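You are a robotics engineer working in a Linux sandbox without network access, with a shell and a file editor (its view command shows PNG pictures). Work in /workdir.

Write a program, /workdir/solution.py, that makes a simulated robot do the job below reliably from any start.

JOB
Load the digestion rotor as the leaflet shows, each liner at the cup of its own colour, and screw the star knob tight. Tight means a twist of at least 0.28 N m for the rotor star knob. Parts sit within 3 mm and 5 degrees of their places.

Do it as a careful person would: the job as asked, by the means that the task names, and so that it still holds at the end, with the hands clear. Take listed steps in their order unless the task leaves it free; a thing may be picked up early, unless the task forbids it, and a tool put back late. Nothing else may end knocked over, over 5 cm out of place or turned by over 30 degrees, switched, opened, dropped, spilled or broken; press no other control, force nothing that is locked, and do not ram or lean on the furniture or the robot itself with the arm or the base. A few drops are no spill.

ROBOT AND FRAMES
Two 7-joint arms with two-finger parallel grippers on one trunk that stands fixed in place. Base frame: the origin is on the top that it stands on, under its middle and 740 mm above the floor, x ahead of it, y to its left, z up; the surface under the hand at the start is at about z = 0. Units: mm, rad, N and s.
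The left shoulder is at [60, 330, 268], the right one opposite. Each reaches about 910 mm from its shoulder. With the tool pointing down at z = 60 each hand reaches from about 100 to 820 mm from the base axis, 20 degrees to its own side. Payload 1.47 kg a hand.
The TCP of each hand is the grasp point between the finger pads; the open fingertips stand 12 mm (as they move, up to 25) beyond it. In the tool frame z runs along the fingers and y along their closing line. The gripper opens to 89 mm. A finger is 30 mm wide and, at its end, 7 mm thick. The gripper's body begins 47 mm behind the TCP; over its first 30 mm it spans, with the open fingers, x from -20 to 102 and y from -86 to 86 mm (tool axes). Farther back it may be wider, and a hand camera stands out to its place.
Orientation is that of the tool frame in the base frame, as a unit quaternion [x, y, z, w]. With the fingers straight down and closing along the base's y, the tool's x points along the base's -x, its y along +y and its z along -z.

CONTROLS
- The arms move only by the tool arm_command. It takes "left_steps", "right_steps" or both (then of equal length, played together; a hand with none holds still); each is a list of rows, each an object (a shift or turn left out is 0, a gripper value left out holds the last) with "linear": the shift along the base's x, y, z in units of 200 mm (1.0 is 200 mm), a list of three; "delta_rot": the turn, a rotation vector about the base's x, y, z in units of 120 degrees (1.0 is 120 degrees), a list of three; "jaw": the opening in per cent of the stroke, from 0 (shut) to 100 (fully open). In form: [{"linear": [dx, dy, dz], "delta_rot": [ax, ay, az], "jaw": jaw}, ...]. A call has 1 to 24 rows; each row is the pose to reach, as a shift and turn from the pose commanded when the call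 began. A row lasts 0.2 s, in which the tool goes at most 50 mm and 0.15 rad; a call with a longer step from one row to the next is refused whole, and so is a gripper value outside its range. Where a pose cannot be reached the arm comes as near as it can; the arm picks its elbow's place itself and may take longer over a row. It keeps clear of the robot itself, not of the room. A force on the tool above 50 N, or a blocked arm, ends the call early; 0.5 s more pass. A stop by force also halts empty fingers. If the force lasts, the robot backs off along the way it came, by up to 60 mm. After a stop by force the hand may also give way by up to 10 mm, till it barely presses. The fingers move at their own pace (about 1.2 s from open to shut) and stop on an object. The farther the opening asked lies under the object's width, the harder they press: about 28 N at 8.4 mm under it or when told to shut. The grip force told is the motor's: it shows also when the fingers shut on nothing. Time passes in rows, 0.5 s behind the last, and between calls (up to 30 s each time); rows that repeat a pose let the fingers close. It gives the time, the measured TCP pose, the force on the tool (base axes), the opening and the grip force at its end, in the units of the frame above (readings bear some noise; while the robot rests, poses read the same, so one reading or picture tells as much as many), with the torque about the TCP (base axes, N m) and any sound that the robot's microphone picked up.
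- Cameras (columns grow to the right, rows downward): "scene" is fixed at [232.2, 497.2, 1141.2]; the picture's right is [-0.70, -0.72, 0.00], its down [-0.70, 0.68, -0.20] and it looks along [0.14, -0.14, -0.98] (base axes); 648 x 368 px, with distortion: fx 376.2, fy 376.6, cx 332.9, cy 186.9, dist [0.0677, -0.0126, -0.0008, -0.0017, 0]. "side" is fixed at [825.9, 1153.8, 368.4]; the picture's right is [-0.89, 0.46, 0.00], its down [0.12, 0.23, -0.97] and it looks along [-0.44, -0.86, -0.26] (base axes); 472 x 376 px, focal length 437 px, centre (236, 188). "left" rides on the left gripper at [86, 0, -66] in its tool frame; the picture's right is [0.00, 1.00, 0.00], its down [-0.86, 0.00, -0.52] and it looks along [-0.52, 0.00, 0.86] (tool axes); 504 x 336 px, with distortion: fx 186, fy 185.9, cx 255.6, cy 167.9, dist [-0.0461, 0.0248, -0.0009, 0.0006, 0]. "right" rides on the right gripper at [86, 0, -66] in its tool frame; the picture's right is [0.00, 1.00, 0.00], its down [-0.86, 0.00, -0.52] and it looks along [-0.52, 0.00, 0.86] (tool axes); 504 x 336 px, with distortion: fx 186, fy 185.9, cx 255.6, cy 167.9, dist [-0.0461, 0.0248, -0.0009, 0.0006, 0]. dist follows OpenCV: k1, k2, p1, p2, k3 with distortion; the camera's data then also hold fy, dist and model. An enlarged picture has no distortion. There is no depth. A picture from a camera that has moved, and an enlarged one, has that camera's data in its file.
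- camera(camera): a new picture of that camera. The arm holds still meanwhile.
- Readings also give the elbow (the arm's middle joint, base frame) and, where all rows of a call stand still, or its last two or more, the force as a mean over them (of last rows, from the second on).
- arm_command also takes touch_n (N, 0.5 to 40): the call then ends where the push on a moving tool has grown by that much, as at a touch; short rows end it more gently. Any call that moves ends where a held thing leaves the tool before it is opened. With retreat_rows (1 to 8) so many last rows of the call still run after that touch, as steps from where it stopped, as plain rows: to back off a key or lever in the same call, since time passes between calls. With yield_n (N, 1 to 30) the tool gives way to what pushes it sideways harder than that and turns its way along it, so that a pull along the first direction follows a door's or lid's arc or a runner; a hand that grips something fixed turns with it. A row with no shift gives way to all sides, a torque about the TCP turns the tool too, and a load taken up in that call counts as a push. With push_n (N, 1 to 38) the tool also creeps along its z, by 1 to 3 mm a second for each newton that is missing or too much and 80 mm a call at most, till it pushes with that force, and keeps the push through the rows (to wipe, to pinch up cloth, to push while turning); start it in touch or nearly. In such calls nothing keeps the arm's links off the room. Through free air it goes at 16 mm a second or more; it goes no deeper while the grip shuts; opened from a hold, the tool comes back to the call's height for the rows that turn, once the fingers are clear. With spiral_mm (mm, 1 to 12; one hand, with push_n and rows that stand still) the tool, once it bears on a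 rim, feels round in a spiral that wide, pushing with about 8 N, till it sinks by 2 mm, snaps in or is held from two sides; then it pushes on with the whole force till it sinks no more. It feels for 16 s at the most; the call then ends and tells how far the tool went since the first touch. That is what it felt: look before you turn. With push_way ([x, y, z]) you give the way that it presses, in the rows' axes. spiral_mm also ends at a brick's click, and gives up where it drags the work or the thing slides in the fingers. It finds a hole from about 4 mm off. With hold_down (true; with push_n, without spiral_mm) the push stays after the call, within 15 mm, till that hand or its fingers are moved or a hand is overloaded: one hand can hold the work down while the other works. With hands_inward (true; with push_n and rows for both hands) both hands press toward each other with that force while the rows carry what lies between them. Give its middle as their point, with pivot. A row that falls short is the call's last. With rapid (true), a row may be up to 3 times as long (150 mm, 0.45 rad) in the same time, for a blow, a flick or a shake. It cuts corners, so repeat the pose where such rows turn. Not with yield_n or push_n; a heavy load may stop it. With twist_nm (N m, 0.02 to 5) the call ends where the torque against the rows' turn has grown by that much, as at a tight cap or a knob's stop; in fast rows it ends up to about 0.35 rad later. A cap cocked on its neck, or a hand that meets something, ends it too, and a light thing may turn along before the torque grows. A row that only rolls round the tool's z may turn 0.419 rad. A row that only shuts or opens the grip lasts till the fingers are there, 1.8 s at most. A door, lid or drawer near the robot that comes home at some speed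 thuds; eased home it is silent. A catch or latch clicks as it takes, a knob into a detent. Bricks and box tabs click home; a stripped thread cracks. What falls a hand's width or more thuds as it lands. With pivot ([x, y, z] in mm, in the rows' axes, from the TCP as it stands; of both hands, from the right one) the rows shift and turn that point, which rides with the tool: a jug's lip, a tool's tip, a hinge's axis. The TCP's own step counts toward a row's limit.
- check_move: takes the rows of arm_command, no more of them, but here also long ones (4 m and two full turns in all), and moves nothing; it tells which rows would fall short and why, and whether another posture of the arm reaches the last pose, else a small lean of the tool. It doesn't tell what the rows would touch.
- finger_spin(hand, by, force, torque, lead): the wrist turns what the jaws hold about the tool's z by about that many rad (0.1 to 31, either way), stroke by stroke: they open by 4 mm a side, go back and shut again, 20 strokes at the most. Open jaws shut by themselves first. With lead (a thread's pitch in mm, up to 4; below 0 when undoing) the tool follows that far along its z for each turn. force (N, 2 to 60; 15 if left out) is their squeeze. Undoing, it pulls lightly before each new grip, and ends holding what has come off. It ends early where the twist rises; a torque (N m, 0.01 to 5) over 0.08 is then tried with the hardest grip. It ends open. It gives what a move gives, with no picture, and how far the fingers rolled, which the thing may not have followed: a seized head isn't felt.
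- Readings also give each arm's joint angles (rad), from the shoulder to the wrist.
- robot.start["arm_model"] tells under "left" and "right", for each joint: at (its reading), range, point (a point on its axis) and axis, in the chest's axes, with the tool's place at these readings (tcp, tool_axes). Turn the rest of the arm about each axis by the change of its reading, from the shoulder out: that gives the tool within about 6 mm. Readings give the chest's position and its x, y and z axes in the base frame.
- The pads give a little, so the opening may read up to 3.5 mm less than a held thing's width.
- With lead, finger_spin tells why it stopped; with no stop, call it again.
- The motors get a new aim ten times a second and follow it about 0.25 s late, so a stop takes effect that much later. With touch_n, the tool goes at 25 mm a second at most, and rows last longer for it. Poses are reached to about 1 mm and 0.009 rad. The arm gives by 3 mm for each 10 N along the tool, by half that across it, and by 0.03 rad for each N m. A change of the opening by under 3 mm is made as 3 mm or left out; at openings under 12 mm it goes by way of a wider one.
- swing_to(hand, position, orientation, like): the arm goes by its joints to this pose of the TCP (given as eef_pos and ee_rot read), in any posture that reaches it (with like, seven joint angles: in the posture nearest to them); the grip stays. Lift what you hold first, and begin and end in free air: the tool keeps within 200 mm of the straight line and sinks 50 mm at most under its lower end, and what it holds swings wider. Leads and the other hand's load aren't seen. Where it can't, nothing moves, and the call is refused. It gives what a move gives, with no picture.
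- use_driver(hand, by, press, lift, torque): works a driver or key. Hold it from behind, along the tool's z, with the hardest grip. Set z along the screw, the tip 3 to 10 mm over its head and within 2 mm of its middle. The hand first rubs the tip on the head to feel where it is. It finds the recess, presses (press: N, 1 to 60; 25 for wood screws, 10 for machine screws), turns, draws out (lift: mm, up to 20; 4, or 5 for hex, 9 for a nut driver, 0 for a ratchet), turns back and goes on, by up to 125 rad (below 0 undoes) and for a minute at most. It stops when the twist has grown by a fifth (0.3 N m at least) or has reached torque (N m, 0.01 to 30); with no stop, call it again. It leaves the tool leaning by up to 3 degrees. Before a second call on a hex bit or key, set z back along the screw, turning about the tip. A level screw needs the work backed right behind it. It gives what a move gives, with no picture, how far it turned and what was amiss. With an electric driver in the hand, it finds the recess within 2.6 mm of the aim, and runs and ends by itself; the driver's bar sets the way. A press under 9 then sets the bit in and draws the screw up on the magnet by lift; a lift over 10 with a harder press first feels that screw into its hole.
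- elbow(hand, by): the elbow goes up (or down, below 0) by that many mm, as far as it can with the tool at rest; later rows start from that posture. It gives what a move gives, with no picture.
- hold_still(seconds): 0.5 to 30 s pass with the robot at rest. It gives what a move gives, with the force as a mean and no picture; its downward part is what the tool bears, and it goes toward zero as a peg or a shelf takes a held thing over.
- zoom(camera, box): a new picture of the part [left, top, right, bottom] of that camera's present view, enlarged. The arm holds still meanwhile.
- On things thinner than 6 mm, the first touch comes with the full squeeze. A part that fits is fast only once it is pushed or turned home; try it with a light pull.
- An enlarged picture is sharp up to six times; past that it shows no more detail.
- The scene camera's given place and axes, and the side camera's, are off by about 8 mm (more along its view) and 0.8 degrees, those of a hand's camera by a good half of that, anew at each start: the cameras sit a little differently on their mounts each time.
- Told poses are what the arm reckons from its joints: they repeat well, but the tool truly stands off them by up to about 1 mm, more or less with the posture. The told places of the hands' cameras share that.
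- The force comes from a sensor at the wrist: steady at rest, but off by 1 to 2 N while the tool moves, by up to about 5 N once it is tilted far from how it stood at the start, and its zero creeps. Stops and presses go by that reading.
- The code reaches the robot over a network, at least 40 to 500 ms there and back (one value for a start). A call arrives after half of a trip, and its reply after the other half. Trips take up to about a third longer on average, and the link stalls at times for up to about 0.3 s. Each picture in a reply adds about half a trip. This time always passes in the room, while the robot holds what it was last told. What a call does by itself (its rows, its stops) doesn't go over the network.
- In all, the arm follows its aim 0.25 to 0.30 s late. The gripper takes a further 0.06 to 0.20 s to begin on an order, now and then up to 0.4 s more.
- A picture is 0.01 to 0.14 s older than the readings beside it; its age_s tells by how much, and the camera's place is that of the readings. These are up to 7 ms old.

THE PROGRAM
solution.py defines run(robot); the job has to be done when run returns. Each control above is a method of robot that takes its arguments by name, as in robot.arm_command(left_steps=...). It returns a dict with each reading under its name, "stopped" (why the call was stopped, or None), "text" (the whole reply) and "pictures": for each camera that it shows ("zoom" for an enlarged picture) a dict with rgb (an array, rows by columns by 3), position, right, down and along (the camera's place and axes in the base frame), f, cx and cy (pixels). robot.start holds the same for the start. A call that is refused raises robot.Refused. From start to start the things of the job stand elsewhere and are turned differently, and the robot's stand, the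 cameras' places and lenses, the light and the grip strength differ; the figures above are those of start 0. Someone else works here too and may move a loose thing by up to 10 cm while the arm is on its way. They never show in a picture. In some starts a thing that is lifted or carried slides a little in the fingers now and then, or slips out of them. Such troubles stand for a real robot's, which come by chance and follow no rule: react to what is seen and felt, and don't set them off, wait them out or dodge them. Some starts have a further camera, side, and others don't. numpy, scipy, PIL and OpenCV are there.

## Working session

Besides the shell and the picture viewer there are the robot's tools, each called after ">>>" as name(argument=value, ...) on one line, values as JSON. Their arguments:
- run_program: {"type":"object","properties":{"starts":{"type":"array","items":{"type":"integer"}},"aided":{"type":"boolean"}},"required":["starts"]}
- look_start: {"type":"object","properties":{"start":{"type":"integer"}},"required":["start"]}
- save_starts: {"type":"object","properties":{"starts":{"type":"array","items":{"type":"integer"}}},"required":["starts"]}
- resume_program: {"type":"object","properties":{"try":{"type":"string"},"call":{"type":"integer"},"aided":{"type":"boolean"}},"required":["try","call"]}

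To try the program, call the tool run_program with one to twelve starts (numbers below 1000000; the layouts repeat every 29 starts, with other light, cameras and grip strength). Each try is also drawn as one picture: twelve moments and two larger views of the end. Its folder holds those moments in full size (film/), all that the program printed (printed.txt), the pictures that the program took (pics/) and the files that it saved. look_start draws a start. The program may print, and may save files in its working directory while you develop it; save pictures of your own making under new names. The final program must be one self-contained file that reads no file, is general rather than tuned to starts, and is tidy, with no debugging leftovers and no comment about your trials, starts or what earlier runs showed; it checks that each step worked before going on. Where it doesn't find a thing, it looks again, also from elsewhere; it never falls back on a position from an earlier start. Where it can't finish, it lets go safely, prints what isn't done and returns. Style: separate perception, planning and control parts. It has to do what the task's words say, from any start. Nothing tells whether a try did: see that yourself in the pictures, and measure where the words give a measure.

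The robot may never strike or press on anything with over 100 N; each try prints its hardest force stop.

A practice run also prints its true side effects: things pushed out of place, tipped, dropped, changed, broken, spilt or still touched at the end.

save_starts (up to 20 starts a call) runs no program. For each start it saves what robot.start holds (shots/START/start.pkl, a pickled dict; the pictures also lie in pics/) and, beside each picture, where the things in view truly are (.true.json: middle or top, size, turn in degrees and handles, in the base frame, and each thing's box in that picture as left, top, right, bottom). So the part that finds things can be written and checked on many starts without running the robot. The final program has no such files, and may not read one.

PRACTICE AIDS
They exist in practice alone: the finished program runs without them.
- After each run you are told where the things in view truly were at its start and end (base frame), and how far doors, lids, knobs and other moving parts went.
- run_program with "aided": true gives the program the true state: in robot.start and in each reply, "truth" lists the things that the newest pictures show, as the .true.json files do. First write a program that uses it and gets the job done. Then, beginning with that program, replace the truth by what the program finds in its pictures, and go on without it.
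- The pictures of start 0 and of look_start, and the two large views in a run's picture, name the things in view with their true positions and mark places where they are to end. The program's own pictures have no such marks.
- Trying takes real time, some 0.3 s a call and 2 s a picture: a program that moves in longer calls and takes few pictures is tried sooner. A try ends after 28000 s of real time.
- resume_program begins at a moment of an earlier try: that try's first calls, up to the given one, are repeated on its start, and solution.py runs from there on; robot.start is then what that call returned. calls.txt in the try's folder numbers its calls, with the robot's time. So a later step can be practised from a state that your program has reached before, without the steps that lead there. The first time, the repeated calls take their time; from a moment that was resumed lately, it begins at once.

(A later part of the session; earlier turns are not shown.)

```bash
cd /workdir && sed -n 960,1400p solution.py
```

```text
def find_again(picture, part, others, reach):
    """A part that doesn't stand on the table: as it was last seen if that still fits well, or else nearby."""
    same = fit_pose(picture, settle(picture, part, others, 3.0), others, HELD)
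    same = replace(same, score=credit(same, others))
    return same if same.score > 0.65 else best_scoring([same, settle_fallen(picture, part, others, reach)])


# ======================================================================================
# Planning
# ======================================================================================

DOWN = np.diag([1.0, -1.0, -1.0])   # the tool with its fingers straight down and its camera toward +x
FULL_GAP = 88.8
OVER_PARTS = 122.0                  # a height that clears every part standing on the table
OVER_ROTOR = SPINDLE_TOP + 15
MOST_ROLL = 2.4                     # of the wrist, either way from having the camera outward
PICK_SPARE, RELEASE_SPARE = 14.0, 9.0   # by how much the fingers open wider than a part
KNOB_STEP = KNOB.period / 2             # grips this far apart each have one pad on a lobe and one across two
LEANS = (0, 10, -10, 20, -20, 30, -30, 40)  # degrees
ANY_TURN, QUARTER_TURNS = np.arange(36) * np.pi / 18, np.arange(4) * np.pi / 2
MOST_LEAN = np.radians(77)


@dataclass(frozen=True)
class Grip:
    """Where a kind of part is gripped: from above when it stands, across its body when it has fallen."""
    width: float
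    depths: tuple     # of the fingertips under the part's top: a deep, secure one, then any that needs less room
    girth: float      # the width of its body
    stations: tuple   # heights in the part at which its body may be gripped, the best first


GRIPS = {SLEEVE: Grip(40.0, (44.0, 18.0), 40.0, (42, 56, 28, 70, 14, 80, 4)),
         LINER: Grip(32.0, (42.0, 17.0), 32.0, (66, 82, 52, 96, 36, 20, 6)),
         LID: Grip(18.0, (13.0,), 36.0, (10.5,)),
         CROSS: Grip(48.0, (18.0,), 48.0, (23,)),
         KNOB: Grip(42.0, (17.0,), 42.0, (12,))}


# ---- The shapes of the robot and the room ---------------------------------------------

def tool_turn(yaw, lean=0.0):
    """The tool with its camera toward `yaw` and its fingertips leaning away from the camera."""
    return turn(yaw) @ DOWN @ spin([0.0, -lean, 0.0])


def fingertip(gap):
    """How far the fingertips stand beyond the TCP."""
    return np.sqrt(59 ** 2 - (gap / 2 - 7.5) ** 2) - 34


def box_skin(step, *ranges):
    """Points on the faces of a box."""
    axes = [np.linspace(low, high, max(int(np.ceil((high - low) / step)), 1) + 1) for low, high in ranges]
    points = np.array(list(itertools.product(*axes)))
    return points[np.any(np.isclose(points[..., None], np.array(ranges)), axis=(1, 2))]


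@lru_cache
def hand_skin(gap):
    """Points on the hand and its camera, in the tool frame."""
    tip, inner = fingertip(gap), gap / 2
    link_y, link_z = 52 + 0.39 * gap, -39 - 0.31 * gap
    finger = np.vstack([box_skin(11, (-16, 16), (inner, inner + 7), (tip - 9, tip)),
                        box_skin(11, (-16, 16), (inner, inner + 14), (tip - 40, tip - 9)),
                        *(box_skin(16, (-16, 16), (y - 8, y), (z - 20, z))
                          for y, z in np.linspace((inner + 17, tip - 42), (link_y, link_z), 4))])
    return np.vstack([finger, finger * [1, -1, 1],
                      box_skin(14, (-27, 27), (-51, 51), (-70, -47)), box_skin(19, (-37, 37), (-51, 51), (-155, -70)),
                      box_skin(12, (-55, -37), (-17, 17), (-120, -84)), box_skin(14, (75, 108), (-14, 14), (-100, -64)),
                      box_skin(14, (50, 75), (-14, 14), (-125, -90))])


def fingers(tool, gap):
    """The fingers as a thing that hides others from the hand's camera."""
    tip = fingertip(gap)
    pads = [(x, side * (gap / 2 + 6), 7.0, tip - 40, tip + 1) for x in (-11, 0, 11) for side in (-1, 1)]
    links = [(x, side * (gap / 2 + y), 14.0, -70, tip - z)
             for x in (-6, 6) for side in (-1, 1) for y, z in ((13, 30), (30, 50))]
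    return Thing(Kind("fingers", tuple(pads + links)), tool)


def rod(start, end, radius):
    axis = np.asarray(end, float) - start
    length = np.linalg.norm(axis)
    return Thing(Kind("rod", ((0, 0, radius, -0.6 * radius, length + 0.6 * radius),)),
                 Pose(np.asarray(start, float), turn_between(UP, axis / length)))


MAST = [Thing(Kind("mast", ((0, 0, 47.0, 0, 87.0),) + tuple((x, y, 18.0, 85.0, 106.0) for x in range(-105, 57, 20)
                                                            for y in (-12, 12))), Pose.standing(0, 0)),
        rod((-5, 0, 105), (-190, 0, 815), 19.0)]


@dataclass
class Room:
    """What is in an arm's way: things, the leaflet (known to within `doubt`) and the walls behind and beside it."""
    things: list
    leaflet: Pose
    doubt: float = 0.0

    def without(self, *things):
        return replace(self, things=[thing for thing in self.things if thing not in things])

    def cleared(self, spot, *kinds):
        """The room without the things of these kinds that stand at a spot."""
        return self.without(*(thing for thing in self.things
                              if thing.kind in kinds and level_distance(thing.pose.p, spot) < 10))

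    def behind_leaflet(self, points):
        """The distance of points from the leaflet and the walls."""
        across, back, up = np.moveaxis((points - self.leaflet.p) @ self.leaflet.R, -1, 0)
        stand = np.maximum(np.maximum(np.abs(across) - LEAFLET_WIDTH / 2, up - LEAFLET_LENGTH * np.cos(LEAFLET_LEAN)),
                           up * np.sin(LEAFLET_LEAN) - back * np.cos(LEAFLET_LEAN))
        return np.min([stand, WALL_BEHIND_LEAFLET - back, WALL_LEFT_OF_LEAFLET + across], axis=0) - self.doubt

    def distance(self, points, horizon=120.0):
        """The distance of points from the nearest obstacle, exact up to `horizon`."""
        distance = self.behind_leaflet(points)
        for thing in self.things:
            centre, radius = thing.ball
            near = ((points - centre) ** 2).sum(-1) < (radius + horizon) ** 2
            distance[near] = np.minimum(distance[near], distance_to(thing, points[near]))
        return distance

    def in_front(self, points, eye):
        """Whether points can be seen from `eye` past the leaflet."""
        return self.behind_leaflet(np.linspace(points, eye, 16)).min(0) > -self.doubt

    def could_stand(self, spots):
        """Whether a part's middle could be over these spots of the table."""
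        return self.distance(spots * [1, 1, 0] + 6 * UP, 30.0) > 8


class Linkage:
    """An arm in the posture that keeps its elbow up, in the upright plane through its wrist."""
    FOREARM_KINK = 0.222
    WRIST_SPAN = 144.0, 636.0   # least and greatest distance from the shoulder
    COLUMN_RADIUS = 68.0        # the robot keeps its hand out of a column this wide,
    FOOT = 11.0, 96.0           # which at the foot reaches farther ahead by this much, up to this height
    KEEP_OUT = 62.0             # and it keeps its two arms this far apart
    ELBOW_RADIUS = 105.0        # the joint's housing and the forearm's kink stand out this far
    ELBOW_STRAY = 130.0         # in rows, the elbow may drift out of its plane by this much

    def __init__(self, model, chest):
        joints, tool = chest.place(model["point"]), chest.place(model["tcp"])
        self.shoulder = joints[1]
        self.upper, self.fore = np.linalg.norm(joints[3] - joints[1]), np.linalg.norm(joints[5] - joints[3])
        self.back = (tool - joints[5]) @ chest.R @ model["tool_axes"][2]
        self.aside = np.sqrt(np.sum((tool - joints[5]) ** 2) - self.back ** 2)
        self.sense = np.sign(model["axis"][0][2])

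    def posture(self, p, R, most_roll=MOST_ROLL):
        """For tool poses: the arm's bends (shoulder, elbow, wrist, behind the tool), and its slack in mm."""
        along = R[..., 2]
        hub = p - self.back * along
        forearm = toward(heading(hub - self.shoulder))
        for _ in range(3):
            outward = unit(forearm - along * (forearm * along).sum(-1, keepdims=True))
            wrist = hub - self.aside * outward
            ray = wrist - self.shoulder
            span, radius, level = np.linalg.norm(ray, axis=-1), level_distance(ray, 0), toward(heading(ray))
            cosine = (self.upper ** 2 + span ** 2 - self.fore ** 2) / (2 * self.upper * span)
            rise = (np.arctan2(ray[..., 2], radius) + np.arccos(np.clip(cosine, -1, 1)))[..., None]
            elbow = self.shoulder + self.upper * (level * np.cos(rise) + UP * np.sin(rise))
            drop = np.arcsin(unit(wrist - elbow)[..., 2:]) - self.FOREARM_KINK
            forearm = level * np.cos(drop) + UP * np.sin(drop)
        bend = -(along * (UP * np.cos(drop) - level * np.sin(drop))).sum(-1)
        roll = np.arccos(np.clip((R[..., 0] * outward).sum(-1), -1, 1))
        slack = np.min([span - self.WRIST_SPAN[0], self.WRIST_SPAN[1] - span,
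                        level_distance(hub, self.shoulder) - self.aside - 45,
                        200 * (bend - 0.25), 200 * (most_roll - roll), 200 * (2.9 - np.abs(heading(ray)))], axis=0)
        return np.stack([np.broadcast_to(self.shoulder, p.shape), elbow, wrist, hub], axis=-2), slack

    def roll(self, tool):
        return wrap(heading(tool.R[:, 0]) - heading(tool.p - self.shoulder))

    def rough_joints(self, tool, joints):
        """Joint angles that lead to this posture, with the wrist rolled the short way from where `joints` have it."""
        roll = joints[6] + wrap(-self.sense * self.roll(tool) - joints[6])
        return np.array([self.sense * heading(tool.p - self.shoulder), 0.0, 0.0, 2.0, 0.0, 1.3, roll])

    def shape(self, tool, elbow=None, spare=KEEP_OUT):
        """The whole arm as things, thicker by `spare`."""
        shoulder, planned, wrist, hub = self.posture(tool.p, tool.R)[0]
        elbow = planned if elbow is None else elbow
        links = [(shoulder * [1, 1, 0] + 28 * UP, shoulder, 52.0), (shoulder, elbow, 65.0), (elbow, wrist, 65.0),
                 (wrist, hub, 55.0), (hub, tool.p, 55.0), (*tool.place([[0, -60, -60], [0, 60, -60]]), 45.0),
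                 (*tool.place([[0, 0, -95], [85, 0, -85]]), 38.0)]
        return [rod(start, end, radius + spare) for start, end, radius in links]

    def margins(self, room, tools, skin):
        """For each tool pose, how far the arm and `skin` keep from the room and the table; and the arm's slack.

        The fingertips may come down to the table.
        """
        p, R = stacked(tools)
        bends, slack = self.posture(p, R)
        links = np.concatenate([bends, (p - 155 * R[..., 2])[:, None]], axis=1)
        links = np.linspace(links[:, :-1], links[:, 1:], 8, axis=2)
        arm = (np.minimum(room.distance(links), links[..., 2]) - np.array([60, 58, 48, 45])[:, None]).min((1, 2))
        elbow = room.distance(bends[:, 1], 150.0) - self.ELBOW_RADIUS
        points = skin @ R.transpose(0, 2, 1) + p[:, None]
        column = np.hypot(level_distance(points, self.shoulder), np.maximum(points[..., 2] - self.shoulder[2], 0))
        foot = np.maximum(level_distance(points, self.shoulder + [self.FOOT[0], 0, 0]) - self.COLUMN_RADIUS,
                          points[..., 2] - self.FOOT[1])
        hand = np.min([room.distance(points, 45.0), column - self.COLUMN_RADIUS, foot], axis=(0, 2))
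        return np.min([arm, elbow, hand, points[:, skin[:, 2] < -25, 2].min(1)], axis=0), slack

    def is_cramped(self, room, tools):
        """Whether at one of these tool poses a drifting elbow could touch something."""
        reach = self.ELBOW_RADIUS + self.ELBOW_STRAY
        return room.distance(self.posture(*stacked(tools))[0][:, 1], reach).min() < reach


# ---- Where to grip, and where to look from --------------------------------------------

def grip_pose(kind, yaw, lean, depth, cornered=1.0):
    """The tool in a part's own frame, gripping it. A leaning pad takes the part more or less near its lower corner."""
    R, aside = tool_turn(yaw, lean), 18 * lean * cornered
    contact = np.array([aside, 0.0, fingertip(GRIPS[kind].width)])
    corner_drop = (16 - abs(aside)) * np.sin(abs(lean))
    return Pose((kind.height - depth + corner_drop) * UP - R @ contact, R)


def best_descents(arm, room, tools, gap, rise, penalties=0.0):
    """Tool poses that the hand can come straight down to from `rise` above: (worth, pose), best first."""
    p, R = stacked(tools)
    slack = np.min([arm.posture(p + height * UP, R)[1] for height in np.linspace(0, rise, 4)], axis=0)
    ranked = []
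    for tool, spare, penalty in zip(tools, slack, np.broadcast_to(penalties, len(tools))):
        if spare > 0:
            heights = np.linspace(0, rise, int(rise / 35) + 2)
            margin = arm.margins(room, [tool.raised(height) for height in heights], hand_skin(gap))[0].min()
            if margin > 1:
                worth = np.interp(margin, (1, 3.5, 5, 14), (-15, 0, 5, 14)) + np.interp(spare, (0, 6, 30), (-6, 0.6, 3))
                ranked.append((worth - 1.5 * abs(arm.roll(tool)) - penalty, tool))
    return sorted(ranked, key=lambda item: -item[0])


def pick_poses(arm, room, part, lean, depth, rise=OVER_PARTS):
    """Tool poses with this lean that grip a standing part from above: (worth, pose), best first."""
    yaws = KNOB_STEP * (np.arange(10) + 0.5) if part.kind is KNOB else np.arange(24) * np.pi / 12
    upright = Pose.standing(*part.pose.p, yaw=part.pose.yaw)
    corners = [1.0] if abs(lean) < 0.3 else [1.0, 0.55, 0.1] if part.kind.long else [1.0, 0.55]
    grips = list(itertools.product(yaws, corners))
    tools = [upright @ grip_pose(part.kind, yaw, lean, depth, cornered) for yaw, cornered in grips]
    penalties = [6 * (1 - cornered) for _, cornered in grips]
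    return best_descents(arm, room.without(part), tools, GRIPS[part.kind].width + PICK_SPARE, rise, penalties)


def put_poses(arm, room, hold, gap, place, turns, rise, view=None):
    """Tool poses that set a held part (at `hold` in the tool frame) at `place`, the camera toward `view` if given."""
    tools = [place @ Pose.standing(0, 0, yaw=yaw) @ hold.inverse() for yaw in turns]
    askew = 0.0 if view is None else np.abs(wrap(np.array([tool.yaw for tool in tools]) - view))
    return best_descents(arm, room, tools, gap, rise, 6 * np.maximum(askew - 1.3, 0))


def held_by(tool, part):
    """A part in the frame of a tool that grips it."""
    return carried(tool.inverse(), [part])[0].facing(-UP)


def rests_of(held, gap):
    """Ways to leave a held part on the table at the origin, the most upright first: (the part's tilt, tool pose)."""
    skin, closing = hand_skin(gap), held.pose.R[1]

    def rest(R):
        """The tool with the part turned like this, and how far over the table the part is let go."""
        part = Thing(held.kind, Pose(np.zeros(3), R))
        tool = part.pose @ held.pose.inverse()
        lowest = min(part.lowest, (tool.place(skin)[:, 2] - np.where(skin[:, 2] < -25, 6.0, 1.0)).min())
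        return tool.raised(-lowest), part.lowest - lowest

    if abs(closing[2]) > 0.35:   # held askew, it can only be left as it is
        yield Pose(np.zeros(3), DOWN @ held.pose.R).tilt, rest(DOWN @ held.pose.R)[0]
        return
    for tilt in np.radians((0, 90) if held.kind.long else range(0, 121, 12)):
        for side in (1, -1):
            tool, drop = rest(spin([0.0, side * tilt, 0.0]) @ turn(np.pi / 2 - heading(closing)))
            if -tool.R[2, 2] > np.cos(MOST_LEAN) and drop < (0.1 if held.kind.long else 8.0):
                yield tilt, tool
                break


def within_reach(arm, rest, spots):
    """Whether the arm can set a part down in this way at some of the spots."""
    turns = np.array([turn(yaw) for yaw in ANY_TURN[::2]])
    p = np.array(spots)[:, None] + turns @ rest.p
    R = np.broadcast_to(turns @ rest.R, p.shape + (3,))
    return (np.minimum(arm.posture(p, R)[1], arm.posture(p + OVER_PARTS * UP, R)[1]) > 5).sum() > 6


def body_grips(part, yaws):
    """Tool poses that grip a fallen part's body with the closing line level, each with a penalty."""
    grip = GRIPS[part.kind]
    for yaw, lean, station, bite in itertools.product(yaws, np.radians(range(-60, 46, 15)), grip.stations, (13.5, 7.5)):
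        contact, R = part.pose.place(station * UP), tool_turn(yaw, lean)
        drop = min(bite, contact[2] - 2.5)   # of the pads' lowest corner under the contact
        aside = (16 - 0.75 * drop) * np.clip(lean / 0.8, -1, 1)
        behind = (drop - (16 - abs(aside)) * np.sin(abs(lean))) / np.cos(lean)
        tool = Pose(contact - R @ [aside, 0.0, fingertip(grip.girth) - behind], R)
        yield tool, 4 * lean ** 2 + grip.stations.index(station) + 3 * (bite < 10)


def righting_poses(arm, room, part, spare, spots):
    """Grips on a fallen part as (worth, pose), best first. The more upright it can be left at the spots, the better.

    A small part that is hemmed in is taken from any side, just to get it into the open.
    """
    def descents(yaws, offsets=(0.0,)):
        tools, penalties = zip(*((tool.shifted(offset * toward(tool.yaw)), penalty + 0.5 * abs(offset))
                                 for tool, penalty in body_grips(part, yaws) for offset in offsets))
        options = best_descents(arm, room.without(part), tools, girth + spare, OVER_PARTS, penalties)
        return [option for option in options if distance_to(part, option[1].place(hand_skin(girth + 6))).min() > 1.5]

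    girth, ranked = GRIPS[part.kind].girth, []
    square = heading(part.pose.R[:, 2]) + np.array([0, np.pi])
    for worth, tool in descents(square if np.sin(part.pose.tilt) > 0.1 else ANY_TURN[::3]):
        rests = ((tilt, rest) for tilt, rest in rests_of(held_by(tool, part), girth + RELEASE_SPARE)
                 if within_reach(arm, rest, spots))
        ranked += [(worth - 25 * tilt - 6 * (1 + rest.R[2, 2]), tool) for tilt, rest in itertools.islice(rests, 1)]
    if not ranked and part.kind.small:
        return [(worth - 70, tool) for worth, tool in descents(ANY_TURN[::2], (0.0, -9.0, 9.0))]
    return sorted(ranked, key=lambda item: -item[0])


def free_turns(arm, room, tool):
    """How far the hand on the knob can turn back and on, as whole numbers of steps (back first)."""
    limits = []
    for way in (1, -1):
        tools = [Pose(tool.p, turn(way * half * KNOB_STEP / 2) @ tool.R) for half in range(1, 17)]
        margin, slack = arm.margins(room, tools, hand_skin(GRIPS[KNOB].width + PICK_SPARE))
        limits.append(way * (int(np.argmin(np.append((margin > 6) & (slack > 0), False))) // 2))
    return limits


# ---- Ways through the air -------------------------------------------------------------

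def polar(arm, tool):
    """A tool pose as heading, radius, height, roll and tilt (two numbers) about the arm's column."""
    angle, roll = heading(tool.p - arm.shoulder), arm.roll(tool)
    tilt = Rotation.from_matrix(turn(-angle - roll) @ tool.R @ DOWN).as_rotvec()
    return np.array([angle, level_distance(tool.p, arm.shoulder), tool.p[2], roll, *tilt])


def from_polar(arm, x):
    return Pose(arm.shoulder * [1, 1, 0] + x[1] * toward(x[0]) + x[2] * UP, turn(x[0] + x[3]) @ spin(x[4:]) @ DOWN)


def polar_leg(arm, start, end):
    """Tool poses a row apart from one polar pose to another."""
    change = end - start
    length = np.linalg.norm([change[0] * max(start[1], end[1]), change[1], change[2]])
    angle = abs(change[0] + change[3]) + np.linalg.norm(change[4:])
    count = int(np.ceil(max(length / 40, angle / 0.135)))
    return [from_polar(arm, start + change * step / count) for step in range(1, count + 1)]


def detours(a, b):
    """Lists of stops that lead from one polar pose to another, the plainest first."""
    def by_way_of(radii, lift, slant=0.0):
        stops = [a + slant * (b - a), b + slant * (a - b)]
        for stop, radius in zip(stops, radii):
            stop[1:3] = radius, max(a[2], b[2]) + lift
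        return [a, *stops, b]

    yield [a, b]
    for lift, bulge, slant in sorted(itertools.product((0, 40, 90, 160), (0, 70, -70, 150, -150), (0.0, 0.25)),
                                     key=lambda detour: detour[0] + abs(detour[1]) + 100 * detour[2]):
        yield by_way_of((a[1] + bulge, b[1] + bulge), lift, slant)
    for lift, radius in itertools.product((0, 70, 150), (min(a[1], b[1]), 350, 230)):
        yield by_way_of((radius, radius), lift)


def plan_way(arm, room, start, goal, skin, roll=None):
    """Legs of tool poses from start to goal that keep clear of the room, or None."""
    def slack(tools):
        """On the way, the wrist's roll only goes from what it is to what it is to be."""
        return arm.posture(*stacked(tools), most_roll=np.inf)[1].min()

    a, b = polar(arm, start), polar(arm, goal)
    if roll is not None:
        a[3] = roll + wrap(a[3] - roll)
    margins = arm.margins(room, [start, goal], skin)[0]
    best, best_cost = None, np.inf
    for stops in detours(a, b):
        legs = [leg for leg in (polar_leg(arm, *pair) for pair in zip(stops, stops[1:])) if leg]
        tools = [tool for leg in legs for tool in leg]
        if not tools:
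            return []
        if slack(tools) < min(slack([start, goal]), 0) - 5:
            continue
        margin = arm.margins(room, tools, skin)[0]
        gone = np.array([[np.linalg.norm(tool.p - end.p) for end in (start, goal)] for tool in tools])
        wanted = np.minimum((margins - 2 + 0.15 * gone).min(1), 22.0)
        cost = np.maximum(wanted - margin, 0).max()
        if cost < best_cost and margin.min() > min(*margins, 10.0) - 3:
            best, best_cost = legs, cost
        if best_cost == 0:
            break
    return best


def parking_poses(arm, room, work):
    """Poses for an idle arm that it can swing to from the last spot of the work, the farthest from them all first."""
    angles = np.radians(np.arange(-160, 161, 10))
    home = np.abs(angles - heading(work[-1] - arm.shoulder)).argmin()
    found = []
    for radius, height in ((190, 550), (260, 470), (260, 550), (330, 470), (330, 550), (450, 420), (450, 500)):
        tools = [from_polar(arm, np.array([angle, radius, height, 0, 0, 0, 0])) for angle in angles]
        margin, slack = arm.margins(room, tools, hand_skin(FULL_GAP))
        free = (margin > 20) & (slack > 0)
        for i, tool in enumerate(tools):
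            if free[min(i, home):max(i, home) + 1].all():
                bends = np.vstack([arm.posture(tool.p, tool.R)[0][1:], tool.place([100, 0, 0])])
                distances = level_distance(bends[:, None], work).min(1)
                apart = min(distances.min() + 0.2 * distances.mean(), 650)
                found.append((apart + 0.2 * height - 0.1 * radius - 2 * abs(angles[i] - angles[home]), tool))
    return [tool for _, tool in sorted(found, key=lambda item: -item[0])]


def viewing_pose(arm, room, spot, height, roll, skin):
    """A free pose with this roll, as nearly at `height` over the spot as may be; or None."""
    angle, radius = heading(spot - arm.shoulder), level_distance(spot, arm.shoulder)
    changes = sorted(itertools.product((0, 40, -40, 90, -90, -160, -240), (0, 50, 100)), key=lambda c: abs(c[0]) + c[1])
    for outward, upward in changes:
        tool = from_polar(arm, np.array([angle, radius + outward, height + upward, roll, 0, 0, 0]))
        margin, slack = arm.margins(room, [tool], skin)
        if margin[0] > 20 and slack[0] > 0:
            return tool
    return None


# ======================================================================================
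# Control
# ======================================================================================

class Trouble(Exception):
    """A step went otherwise than planned; after a new look it may be tried again."""
```

```bash
cd /workdir && sed -n 1400,1960p solution.py
```

```text
    """A step went otherwise than planned; after a new look it may be tried again."""


class NoWay(Trouble):
    """No free way to a tool pose was found."""

    def __init__(self, goal):
        super().__init__("there is no free way")
        self.goal = goal


def straight(start, goal, step=40.0):
    """Tool poses a row apart along a straight line."""
    shift, rotation = goal.p - start.p, Rotation.from_matrix(goal.R @ start.R.T).as_rotvec()
    count = int(np.ceil(max(np.linalg.norm(shift) / step, np.linalg.norm(rotation) / 0.12, 1)))
    return [Pose(start.p + shift * i / count, spin(rotation * i / count) @ start.R) for i in range(1, count + 1)]


def pieces(legs, most):
    """Legs of tool poses, cut into even pieces of at most so many poses."""
    return [[leg[i] for i in indices] for leg in legs
            for indices in np.array_split(np.arange(len(leg)), -(-len(leg) // most))]


class Hand:
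    """One arm with its gripper and camera."""
    ROWS_IN_A_CALL = 22

    def __init__(self, robot, side):
        self.robot, self.side, self.reading = robot, side, robot.start
        chest = Pose(np.array(self.reading["chest position"]), np.array(self.reading["chest axes"]).T)
        self.arm = Linkage(self.reading["arm_model"][side], chest)
        self.mount = np.zeros(6)
        self.lens = Picture(self.reading["pictures"][side], self.mount)
        self.camera_in_tool = self.tool.inverse() @ self.lens.told
        self.calibrated = False
        self.wary = False  # after bumping into something, it moves slowly and stops at a touch
        self.balked = []   # tool poses that the arm turned out not to reach
        self.held = None   # the part in the fingers, with its pose in the tool frame
        self.width = 0.0   # of what the fingers last closed on

    # ---- Readings

    def read(self, name):
        return np.asarray(self.reading[f"{self.side}_{name}"], float)

    @property
    def tool(self):
        return Pose(self.read("eef_pos"), Rotation.from_quat(self.read("ee_rot")).as_matrix())

    @property
    def gap(self):
        return float(self.read("finger_gap"))

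    @property
    def load(self):
        """The held part, in the base frame."""
        return replace(self.held, pose=self.tool @ self.held.pose)

    def shape(self, spare=Linkage.KEEP_OUT):
        return self.arm.shape(self.tool, self.read("elbow"), spare)

    def skin(self):
        """Points on the hand and on what it holds, which may slide down a little, in the tool frame."""
        skin = hand_skin(round(self.gap))
        if self.held is None:
            return skin
        return np.vstack([skin, thing_skin(self.held), thing_skin(self.held) + [0, 0, 15]])

    @property
    def grips(self):
        """Whether the fingers press on something as wide as what they were to close on."""
        return -5.0 < self.gap - self.width < 3.0 and self.read("finger_force") > 5

    # ---- Pictures

    def picture(self):
        return Picture(self.robot.camera(camera=self.side)["pictures"][self.side], self.mount)

    def close_up(self, points):
        """An enlarged picture that holds these points."""
        view = copy(self.lens)
        view.told = self.tool @ self.camera_in_tool
        pixels = np.clip(view.project(points), 0, view.size)
        size = view.size * np.clip(((np.ptp(pixels, axis=0) + 8) / view.size).max(), 1 / 6, 1)
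        corner = np.clip((pixels.min(0) + pixels.max(0) - size) / 2, 0, view.size - size)
        box = [int(round(edge)) for edge in (*corner, *(corner + size))]
        return Picture(self.robot.zoom(camera=self.side, box=box)["pictures"]["zoom"], self.mount)

    # ---- Moves

    def rows(self, tools):
        now = self.tool
        return [{"linear": ((tool.p - now.p) / 200).tolist(),
                 "delta_rot": (Rotation.from_matrix(tool.R @ now.R.T).as_rotvec() / np.radians(120)).tolist()}
                for tool in tools]

    def call(self, method, **arguments):
        """One order to the robot; returns why it was stopped, or None."""
        try:
            self.reading = getattr(self.robot, method)(**arguments)
        except self.robot.Refused as refusal:
            raise Trouble(f"the robot refused a move: {refusal}")
        return self.reading["stopped"]

    def command(self, rows, **options):
        return self.call("arm_command", **{f"{self.side}_steps": rows}, **options)

    def play(self, tools, **options):
        """Goes through tool poses, a row each; returns why it was stopped, or None."""
        for piece in pieces([tools], self.ROWS_IN_A_CALL):
            stopped = self.command(self.rows(piece), **options)
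            if stopped:
                return stopped
            if not self.tool.is_near(piece[-1], 9.0, 0.1):
                raise Trouble("the hand fell short of its goal")
        return None

    def check_way(self, goal):
        """Makes sure that the arm can go straight to a pose."""
        reply = self.robot.check_move(**{f"{self.side}_steps": self.rows(straight(self.tool, goal, 25.0))})
        if "fall short" in reply["text"]:
            self.balked.append(goal)
            raise Trouble("the arm can't reach the pose")

    def check_arrival(self, goal, stopped):
        if stopped:
            self.wary |= "force" in stopped or "blocked" in stopped
            raise Trouble(f"a move was stopped: {stopped}")
        if not self.tool.is_near(goal, 4.0, 0.055):
            raise Trouble("the hand fell short of its goal")

    def follow(self, legs):
        """Goes along legs of tool poses, coming to rest at each corner."""
        tools = [tool for leg in legs for tool in leg + leg[-1:]]
        if tools:
            self.check_arrival(tools[-1], self.play(tools + tools[-1:], **({"touch_n": 15.0} if self.wary else {})))

    def move(self, goal, step=40.0):
        self.follow([straight(self.tool, goal, step)])

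    def swing(self, legs):
        """Goes along legs of tool poses by the joints, a few rows at a time."""
        for *_, tool in pieces(legs, 7):
            stopped = self.call("swing_to", hand=self.side, position=tool.p.tolist(),
                                orientation=Rotation.from_matrix(tool.R).as_quat().tolist(),
                                like=self.arm.rough_joints(tool, self.read("joint angles")).tolist())
            self.check_arrival(tool, stopped)

    def raise_elbow(self, leeway):
        """Puts the elbow back up if it has drifted by more than the leeway."""
        tool = self.tool
        if np.linalg.norm(self.arm.posture(tool.p, tool.R)[0][1] - self.read("elbow")) > leeway:
            self.call("elbow", hand=self.side, by=200)

    def travel(self, goal, room):
        """Goes to a pose by a way that keeps clear of the room, with the elbow up.

        Rows give half of any turn about the column to the upper arm's own joint. That lets the elbow drift aside
        and, wound far, flips the shoulder over. So wide turns and cramped ways go by the joints.
        """
        start, joints = self.tool, self.read("joint angles")
        legs = plan_way(self.arm, room, start, goal, self.skin(), -self.arm.sense * joints[6])
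        if legs is None:
            raise NoWay(goal)
        turned = self.arm.sense * (polar(self.arm, goal)[0] - polar(self.arm, start)[0])
        wide, flipped = abs(joints[2] + turned / 2) > 0.95, abs(joints[2]) > 2.0
        cramped = self.arm.is_cramped(room, [start, *itertools.chain(*legs)])
        if (wide or cramped) and not flipped:
            self.raise_elbow(45.0)
            self.swing(legs)
        else:
            self.follow(legs)
            self.raise_elbow(70.0)

    def feel_down(self, goal, edges=(), touch=4.0):
        """Goes straight down to a pose, slowly past the given tool heights; returns whether it touched."""
        heights, z = [], self.tool.p[2]
        while z > goal.p[2]:
            room_below = min([z - edge - 3.0 for edge in edges if z > edge - 2.5], default=20.0)
            z = max(z - np.clip(room_below, 1.2, 20.0), goal.p[2])
            heights.append(z)
        return bool(heights) and self.play([goal.raised(z - goal.p[2]) for z in heights], touch_n=touch) is not None

    def twist(self, angle, step=0.25, sink=0.0, axis=None, **options):
        """Turns the hand about an upright axis while it goes down by `sink`; returns why it was stopped, or None."""
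        arm = np.zeros(3) if axis is None else self.tool.p - axis
        rows = [{"linear": ((turn(turned) @ arm - arm - sink * turned / angle * UP) / 200).tolist(),
                 "delta_rot": [0.0, 0.0, turned / np.radians(120)]}
                for turned in np.linspace(0, angle, int(np.ceil(abs(angle) / step)) + 1)[1:].tolist()]
        return self.command(rows, **options) if rows else None

    def set_gap(self, gap):
        self.command([{"jaw": float(np.clip(100 * gap / FULL_GAP, 0, 100))}])

    def close_on(self, width, least=None):
        """Closes the fingers on a thing of this width or, if it may turn between them, of at least `least`."""
        self.set_gap((least or width) - 10)
        self.width = float(np.clip(self.gap + 1.0, least or width, width))
        if not self.grips:
            raise Trouble("the fingers did not close on the part")

    def release(self):
        self.set_gap(self.width + RELEASE_SPARE)
        self.held = None


class Wrench:
    """A hand round the knob, which turns it clockwise in strokes between two limits (in knob steps from `tool`)."""

    def __init__(self, hand, tool, back, on):
        self.hand = hand
        self.tool = Pose(tool.p, turn(back * KNOB_STEP) @ tool.R)   # where the first stroke begins
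        self.stroke = (back - on) * KNOB_STEP
        self.used = 0.0    # of the present stroke
        self.sunk = 0.0    # mm of thread since the start
        self.zero = None   # the torque and force read with open fingers

    def sense(self):
        """The twist on the knob, and the force that presses it down."""
        return np.array([self.hand.read("moment")[2], self.hand.read("contact_force")[2]]) - self.zero

    def take_hold(self, needed):
        """Grips the knob with that much of the stroke still to come, going back for it if need be."""
        hand = self.hand
        if self.zero is not None and self.stroke - self.used >= needed:
            return
        hand.set_gap(GRIPS[KNOB].width + PICK_SPARE)
        back = KNOB_STEP * np.floor(self.used / KNOB_STEP + 0.1)
        if hand.twist(back, step=0.4):
            raise Trouble("the hand was stopped on its way back")
        self.used -= back
        hand.move(Pose(self.tool.p - self.sunk * UP, turn(hand.tool.yaw) @ DOWN))
        self.zero = hand.read("moment")[2], hand.read("contact_force")[2]
        hand.close_on(GRIPS[KNOB].width)

    def turn_on(self, angle, press=0.0, **options):
        """Turns the knob on, following its thread and going `press` deeper; returns why it was stopped, or None."""
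        start = self.hand.tool.yaw
        stopped = self.hand.twist(-angle, sink=angle * THREAD_PITCH / (2 * np.pi) + press, **options)
        turned = (start - self.hand.tool.yaw + 0.3) % (2 * np.pi) - 0.3
        self.used += turned
        self.sunk += turned * THREAD_PITCH / (2 * np.pi)
        return stopped

    def run(self, slowly):
        """Turns the knob on while it goes lightly; returns whether it met resistance."""
        self.take_hold(0.3)
        step = 0.11 if slowly else 0.25
        return self.turn_on(min(self.stroke - self.used, 22 * step), step=step, twist_nm=0.1) is not None

    def tighten(self, wanted):
        """Turns on in small steps until the twist is what is wanted; returns the greatest twist.

        A single reading chatters while the pads are loaded, so the twist is the mean of the last few.
        The hand bears down a little, since only the rotor's grip on the table holds against the twist.
        """
        self.take_hold(0.9)
        readings, best, pressed = [], 0.0, 0.0
        while best < wanted and len(readings) < (45 if best > 0.15 else 30):
            press = np.clip(0.1 * (2.0 - self.sense()[1]), 0.0, min(0.5, 4.0 - pressed))
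            self.turn_on(0.016, press)
            pressed += press
            readings.append(self.sense()[0])
            best = max(best, sum(readings[-7:]) / 7)
        return best


# ======================================================================================
# The job
# ======================================================================================

class Unfinished(Exception):
    """The job can't be carried on."""


class RotorInDoubt(Trouble):
    """The rotor, or what is on it, is not as it was thought to be."""


class GripInDoubt(Trouble):
    """The held part may not sit in the fingers as it was thought to."""


class TableInDoubt(Trouble):
    """The hand has met something where nothing was thought to be."""


SETBACKS = Trouble, ValueError, cv2.error   # a fit that breaks down is tried again, too
SEAT_HEIGHTS = {SLEEVE: 14.0, LINER: 14.0, LID: 110.0, CROSS: 123.0, KNOB: 153.0}   # of a seated part's underside
AIMED_TWIST, LEAST_TWIST = 0.45, 0.36   # N m, both with a margin over the 0.28 that is asked
SUPPORTS = {LINER: SLEEVE, LID: LINER}
GOOD_PLAN = 6.0   # the worth from which no better plan is looked for
HANDY = -10.0     # the worth from which a grip on a fallen part is likely to stand it up
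ON_ITS_SIDE = 1.3   # the tilt beyond which a part that is let go stays lying
SURE = 0.6   # the outline score from which a thing counts as seen


@dataclass(frozen=True)
class Seat:
    """Where a part belongs: at one of the four cups, or on the spindle."""
    kind: Kind
    cup: int = None
    colour: str = None

    def __str__(self):
        return self.kind.name + (f" at the {self.colour} cup" if self.colour else "")

    @property
    def pose(self):
        """In the rotor's frame."""
        middle = np.zeros(3) if self.cup is None else CUP_CIRCLE * toward(self.cup * np.pi / 2)
        return Pose.standing(*middle[:2], SEAT_HEIGHTS[self.kind])

    @property
    def rim(self):
        """The height at which the part's underside meets what it goes into or over."""
        if self.kind in SUPPORTS:
            return SEAT_HEIGHTS[SUPPORTS[self.kind]] + SUPPORTS[self.kind].height
        return CUP_TOP if self.kind is SLEEVE else SPINDLE_TOP

    @property
    def brink(self):
        """The height of the part's underside at which it is lined up, with the rim in view below it."""
        return self.rim + (55 if self.kind is CROSS else 35)

    @property
    def hover(self):
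        """The height at which the part's underside is carried over the rotor."""
        return max(OVER_ROTOR, self.brink)

    def let_go(self, hold):
        """How far over its seat a part is let go: fingers can't follow a liner all the way into its sleeve."""
        if self.kind is not LINER:
            return 0.0
        lowest = hold.inverse().place(hand_skin(GRIPS[LINER].width))[:, 2].min()
        return max(self.rim + 3.0 - self.pose.p[2] - lowest, 0.0)

    def holds(self, part):
        """Whether a part, with its pose in the rotor's frame, sits well within the tolerances."""
        off = part.middle - self.pose.place(part.kind.height / 2 * UP)
        askew = abs(wrap(part.pose.yaw, np.pi / 2)) if part.kind is CROSS else 0.0
        return level_distance(off, 0) < 2.7 and abs(off[2]) < 2.4 and max(part.pose.tilt, askew) < 0.06

    def bears(self, part):
        """Whether a part, with its pose in the rotor's frame, is on this seat, well or not."""
        off = part.pose.p - self.pose.p
        return part.pose.tilt < 0.1 and level_distance(off, 0) < 5 and -5 < off[2] < 13

    def takes(self, part):
        return part.kind is self.kind and (part.kind is not LINER or part.colour == self.colour)


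@dataclass
class Plan:
    """How a part is to be taken."""
    worth: float
    hand: Hand
    part: Thing
    tool: Pose
    width: float    # of the part where it is gripped
    spare: float = PICK_SPARE
    direct: bool = False   # whether this grip can also seat it


class Bench:
    """What is known of the table, and the looking that keeps it up to date."""

    def __init__(self, robot):
        self.robot = robot
        self.hands = [Hand(robot, side) for side in ("left", "right")]
        self.hand, self.idle = self.hands
        self.rotor = self.leaflet = self.colours = None
        self.doubt = 35.0
        self.loose = []     # parts on the table
        self.lost = []      # parts that are no longer where they were last seen
        self.loaded = {}    # seat: part, with its pose in the rotor's frame
        self.table = []     # spots where parts have stood

    # ---- What is known

    def assembly(self):
        return dict(zip(self.loaded, carried(self.rotor.pose, self.loaded.values())))

    def things(self):
        return [self.rotor, *self.assembly().values(), *self.loose]

    def room(self, other_arm=None):
        """What is in the way of the working arm, or of the idle one if the other arm's shape is given."""
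        other_arm = self.idle.shape() if other_arm is None else other_arm
        return Room(self.things() + self.lost + MAST + other_arm, self.leaflet, self.doubt)

    def room_for(self, hand):
        """What will be in a hand's way once it is the working one."""
        return self.room() if hand is self.hand else self.room(self.hand.arm.shape(self.berths(self.hand)[0]))

    def berths(self, hand, *spots):
        """Poses to park a hand in, away from where the other arm reaches out to these spots and to the rotor."""
        other = next(other for other in self.hands if other is not hand)
        work = np.vstack([np.linspace(other.arm.shoulder, spot, 8) for spot in (*spots, self.rotor.pose.p)])
        return parking_poses(hand.arm, self.room([]), work)

    def screens(self, but=None):
        """What may hide a thing from the working hand's camera."""
        hand = self.hand
        near = [fingers(hand.tool, hand.gap)] + ([hand.load] if hand.held else [])
        return [thing for thing in self.things() + MAST + hand.shape(0.0)[:2] + near
                if but is None or thing.kind is not but.kind or np.linalg.norm(thing.pose.p - but.pose.p) > 12]

    def free_spots(self, arm, room):
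        """Spots of the table to leave a part at, those with much room round them and easy to reach first."""
        spots = np.array([(a + b) / 2 for a, b in itertools.combinations_with_replacement(self.table, 2)]) * [1, 1, 0]
        worth = np.minimum(room.distance(spots + 10 * UP), 90) - 0.03 * level_distance(spots, self.rotor.pose.p)
        worth -= 0.2 * np.maximum(np.abs(level_distance(spots, arm.shoulder) - 430) - 110, 0)
        chosen = []
        for spot in spots[np.argsort(-worth)]:
            if len(chosen) < 15 and all(level_distance(spot, other) > 50 for other in chosen):
                chosen.append(spot)
        return chosen

    def missing(self):
        """The kinds of which fewer parts are known than the kit has."""
        known = [*self.loose, *self.loaded.values(), *([self.hand.held] if self.hand.held else [])]
        return [kind for kind, count in KIT.items() if sum(part.kind is kind for part in known) < count]

    # ---- The first survey

    def survey(self):
        self.find_rotor_and_leaflet()
        self.hands.sort(key=lambda hand: level_distance(hand.arm.shoulder, self.rotor.pose.p))
        self.take_over(self.hands[0])
        pictures = []
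        for picture in self.tour(self.rotor.pose.p, 350.0):
            pictures.append(picture)
            self.look_for_standing(picture)
        leaflet, evidence = refine_leaflet(pictures, self.leaflet)
        if evidence > 0.4:
            self.leaflet, self.doubt = leaflet, 6.0
        self.search()

    def find_rotor_and_leaflet(self):
        pictures = [Picture(self.robot.start["pictures"][name]) for name in ("scene", "left", "right")]
        for roll in (0.0, 1.6, -1.6, None):
            self.leaflet, evidence = find_leaflet(pictures[-6:])
            centre = self.leaflet.place([0, -150, 0]) if evidence > 0.35 else np.array([350.0, 0, 0])
            pose, self.colours, score = max((find_rotor(picture, centre, 450) for picture in pictures[-3:]),
                                            key=lambda found: found[2])
            if evidence > 0.35 and score > 0.5:
                self.rotor = Thing(ROTOR, pose)
                return
            if roll is not None:
                for hand in self.hands:
                    start = polar(hand.arm, hand.tool)
                    with suppress(Trouble):
                        hand.follow([polar_leg(hand.arm, start, np.array([start[0], 300, 500, roll, 0, 0, 0]))])
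                pictures += [Picture(self.robot.camera(camera="scene")["pictures"]["scene"])]
                pictures += [hand.picture() for hand in self.hands]
        raise Unfinished("the rotor and its leaflet were not found")

    def take_over(self, hand):
        """Makes a hand the working one, with the other arm parked."""
        self.hand, self.idle = sorted(self.hands, key=lambda other: other is not hand)
        self.park(self.idle, self.room(hand.shape()))
        if not hand.calibrated:
            self.calibrate()

    def park(self, hand, room, *spots):
        for goal in self.berths(hand, *spots)[:12]:
            with suppress(Trouble):
                hand.travel(goal, room)
                return

    def make_way(self, spot):
        """Parks the idle arm anew, away from a spot that the working one is to reach."""
        self.park(self.hand, self.room())
        self.park(self.idle, self.room(self.hand.shape()), spot)

    def visit(self, spot, height):
        """Takes the hand over a spot with its camera on four sides in turn, yielding at each."""
        rolls = np.array([-2.2, -0.75, 0.75, 2.2]) * (-1 if self.hand.arm.roll(self.hand.tool) > 0 else 1)
        for roll in rolls:
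            goal = viewing_pose(self.hand.arm, self.room(), spot, height, roll, self.hand.skin())
            if goal is not None:
                with suppress(Trouble):
                    self.hand.travel(goal, self.room())
                    yield

    def tour(self, spot, height):
        return (self.hand.picture() for _ in self.visit(spot, height))

    def calibrate(self):
        """Finds how the hand's camera sits on its mount, and with that the rotor's true place."""
        for height in (265.0, 310.0, 240.0, 285.0):
            self.hand.mount[:] = 0
            sightings = []
            for _ in self.visit(self.rotor.pose.p, height):
                picture = self.hand.close_up(self.rotor.pose.place(arc(115 if sightings else 140, 12, 16)[0]))
                rotor = self.sight_rotor(picture, 27.0)
                if rotor is not None:
                    sightings.append((picture, rotor))
                    self.rotor = Thing(ROTOR, Pose.standing(*rotor.pose.p[:2], yaw=rotor.pose.yaw))
            if len(sightings) >= 3:
                rotor, misfit = fit_mount(sightings, self.rotor, self.loaded.values())
                if misfit < 0.45:
                    self.rotor, self.hand.calibrated = rotor, True
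                    return
        raise Unfinished("the rotor could not be measured")

    def sight_rotor(self, picture, depth):
        """The rotor as it appears in a picture, from a camera whose distance is in doubt by `depth`; or None."""
        riders = self.loaded.values()
        if riders:
            rotor, colours = find_loaded_rotor(picture, self.rotor, riders, self.colours), self.colours
        else:
            pose, colours, _ = find_rotor(picture, self.rotor.pose.p, 130)
            quarter = colours.index(self.colours[0])
            rotor = Thing(ROTOR, pose @ Pose.standing(0, 0, yaw=quarter * np.pi / 2))
            colours = colours[quarter:] + colours[:quarter]
        rotor = settle_at_any_depth(picture, rotor, carried(rotor.pose, riders), 4.5, depth)
        rotor = fit_pose(picture, rotor, carried(rotor.pose, riders), HELD if depth else STANDING)
        if rotor.score < 0.4:
            return None
        self.colours = colours
        return rotor

    def check_rotor(self):
        """Looks at the rotor from above until it is seen; returns whether it has moved."""
        before = self.rotor.pose
        for _ in self.visit(before.p, 330.0):
            rotor = self.sight_rotor(self.hand.close_up(before.place(arc(200, 12, 16)[0])), 0.0)
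            if rotor is not None:
                self.rotor = Thing(ROTOR, Pose.standing(*rotor.pose.p[:2], yaw=rotor.pose.yaw))
                return level_distance(rotor.pose.p, before.p) > 4 or abs(wrap(rotor.pose.yaw - before.yaw)) > 0.05
        raise Unfinished("the rotor is no longer to be seen")

    # ---- Keeping track of the loose parts

    def bare_room(self):
        """What stands on the table and stays there when an arm moves."""
        return replace(self.room(), things=self.things() + MAST + [hand.shape(0.0)[0] for hand in self.hands])

    def admit(self, picture, part):
        """Counts a part in if a close-up bears it out and it is none of those already known."""
        if part.kind is LINER:
            part.colour = band_colour(picture, part, self.screens())
        known = [*self.loose, *self.assembly().values()]
        named = part.kind is not LINER or part.colour not in [other.colour for other in known] + [None]
        apart = all(np.linalg.norm(part.middle - other.middle) > 24 for other in known)
        solid = part.stands or part.kind is CROSS or see_through(picture, part, self.things()) < 0.85
        if part.score > SURE and named and apart and solid and coloured_like(picture, part):
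            self.loose.append(part)
            self.lost = [other for other in self.lost if other.kind in self.missing()]
            return True
        return False

    def look_for_standing(self, picture):
        """Adds the missing parts that a wide picture hints at."""
        room = self.bare_room()
        hints = find_parts(picture, self.missing(), self.rotor.pose.p, 640, self.screens(), room.could_stand)
        for hint in [hint for hint in hints if hint.score > 0.35][:20]:
            if hint.kind in self.missing() and room.in_front(hint.top, picture.pose.p):
```

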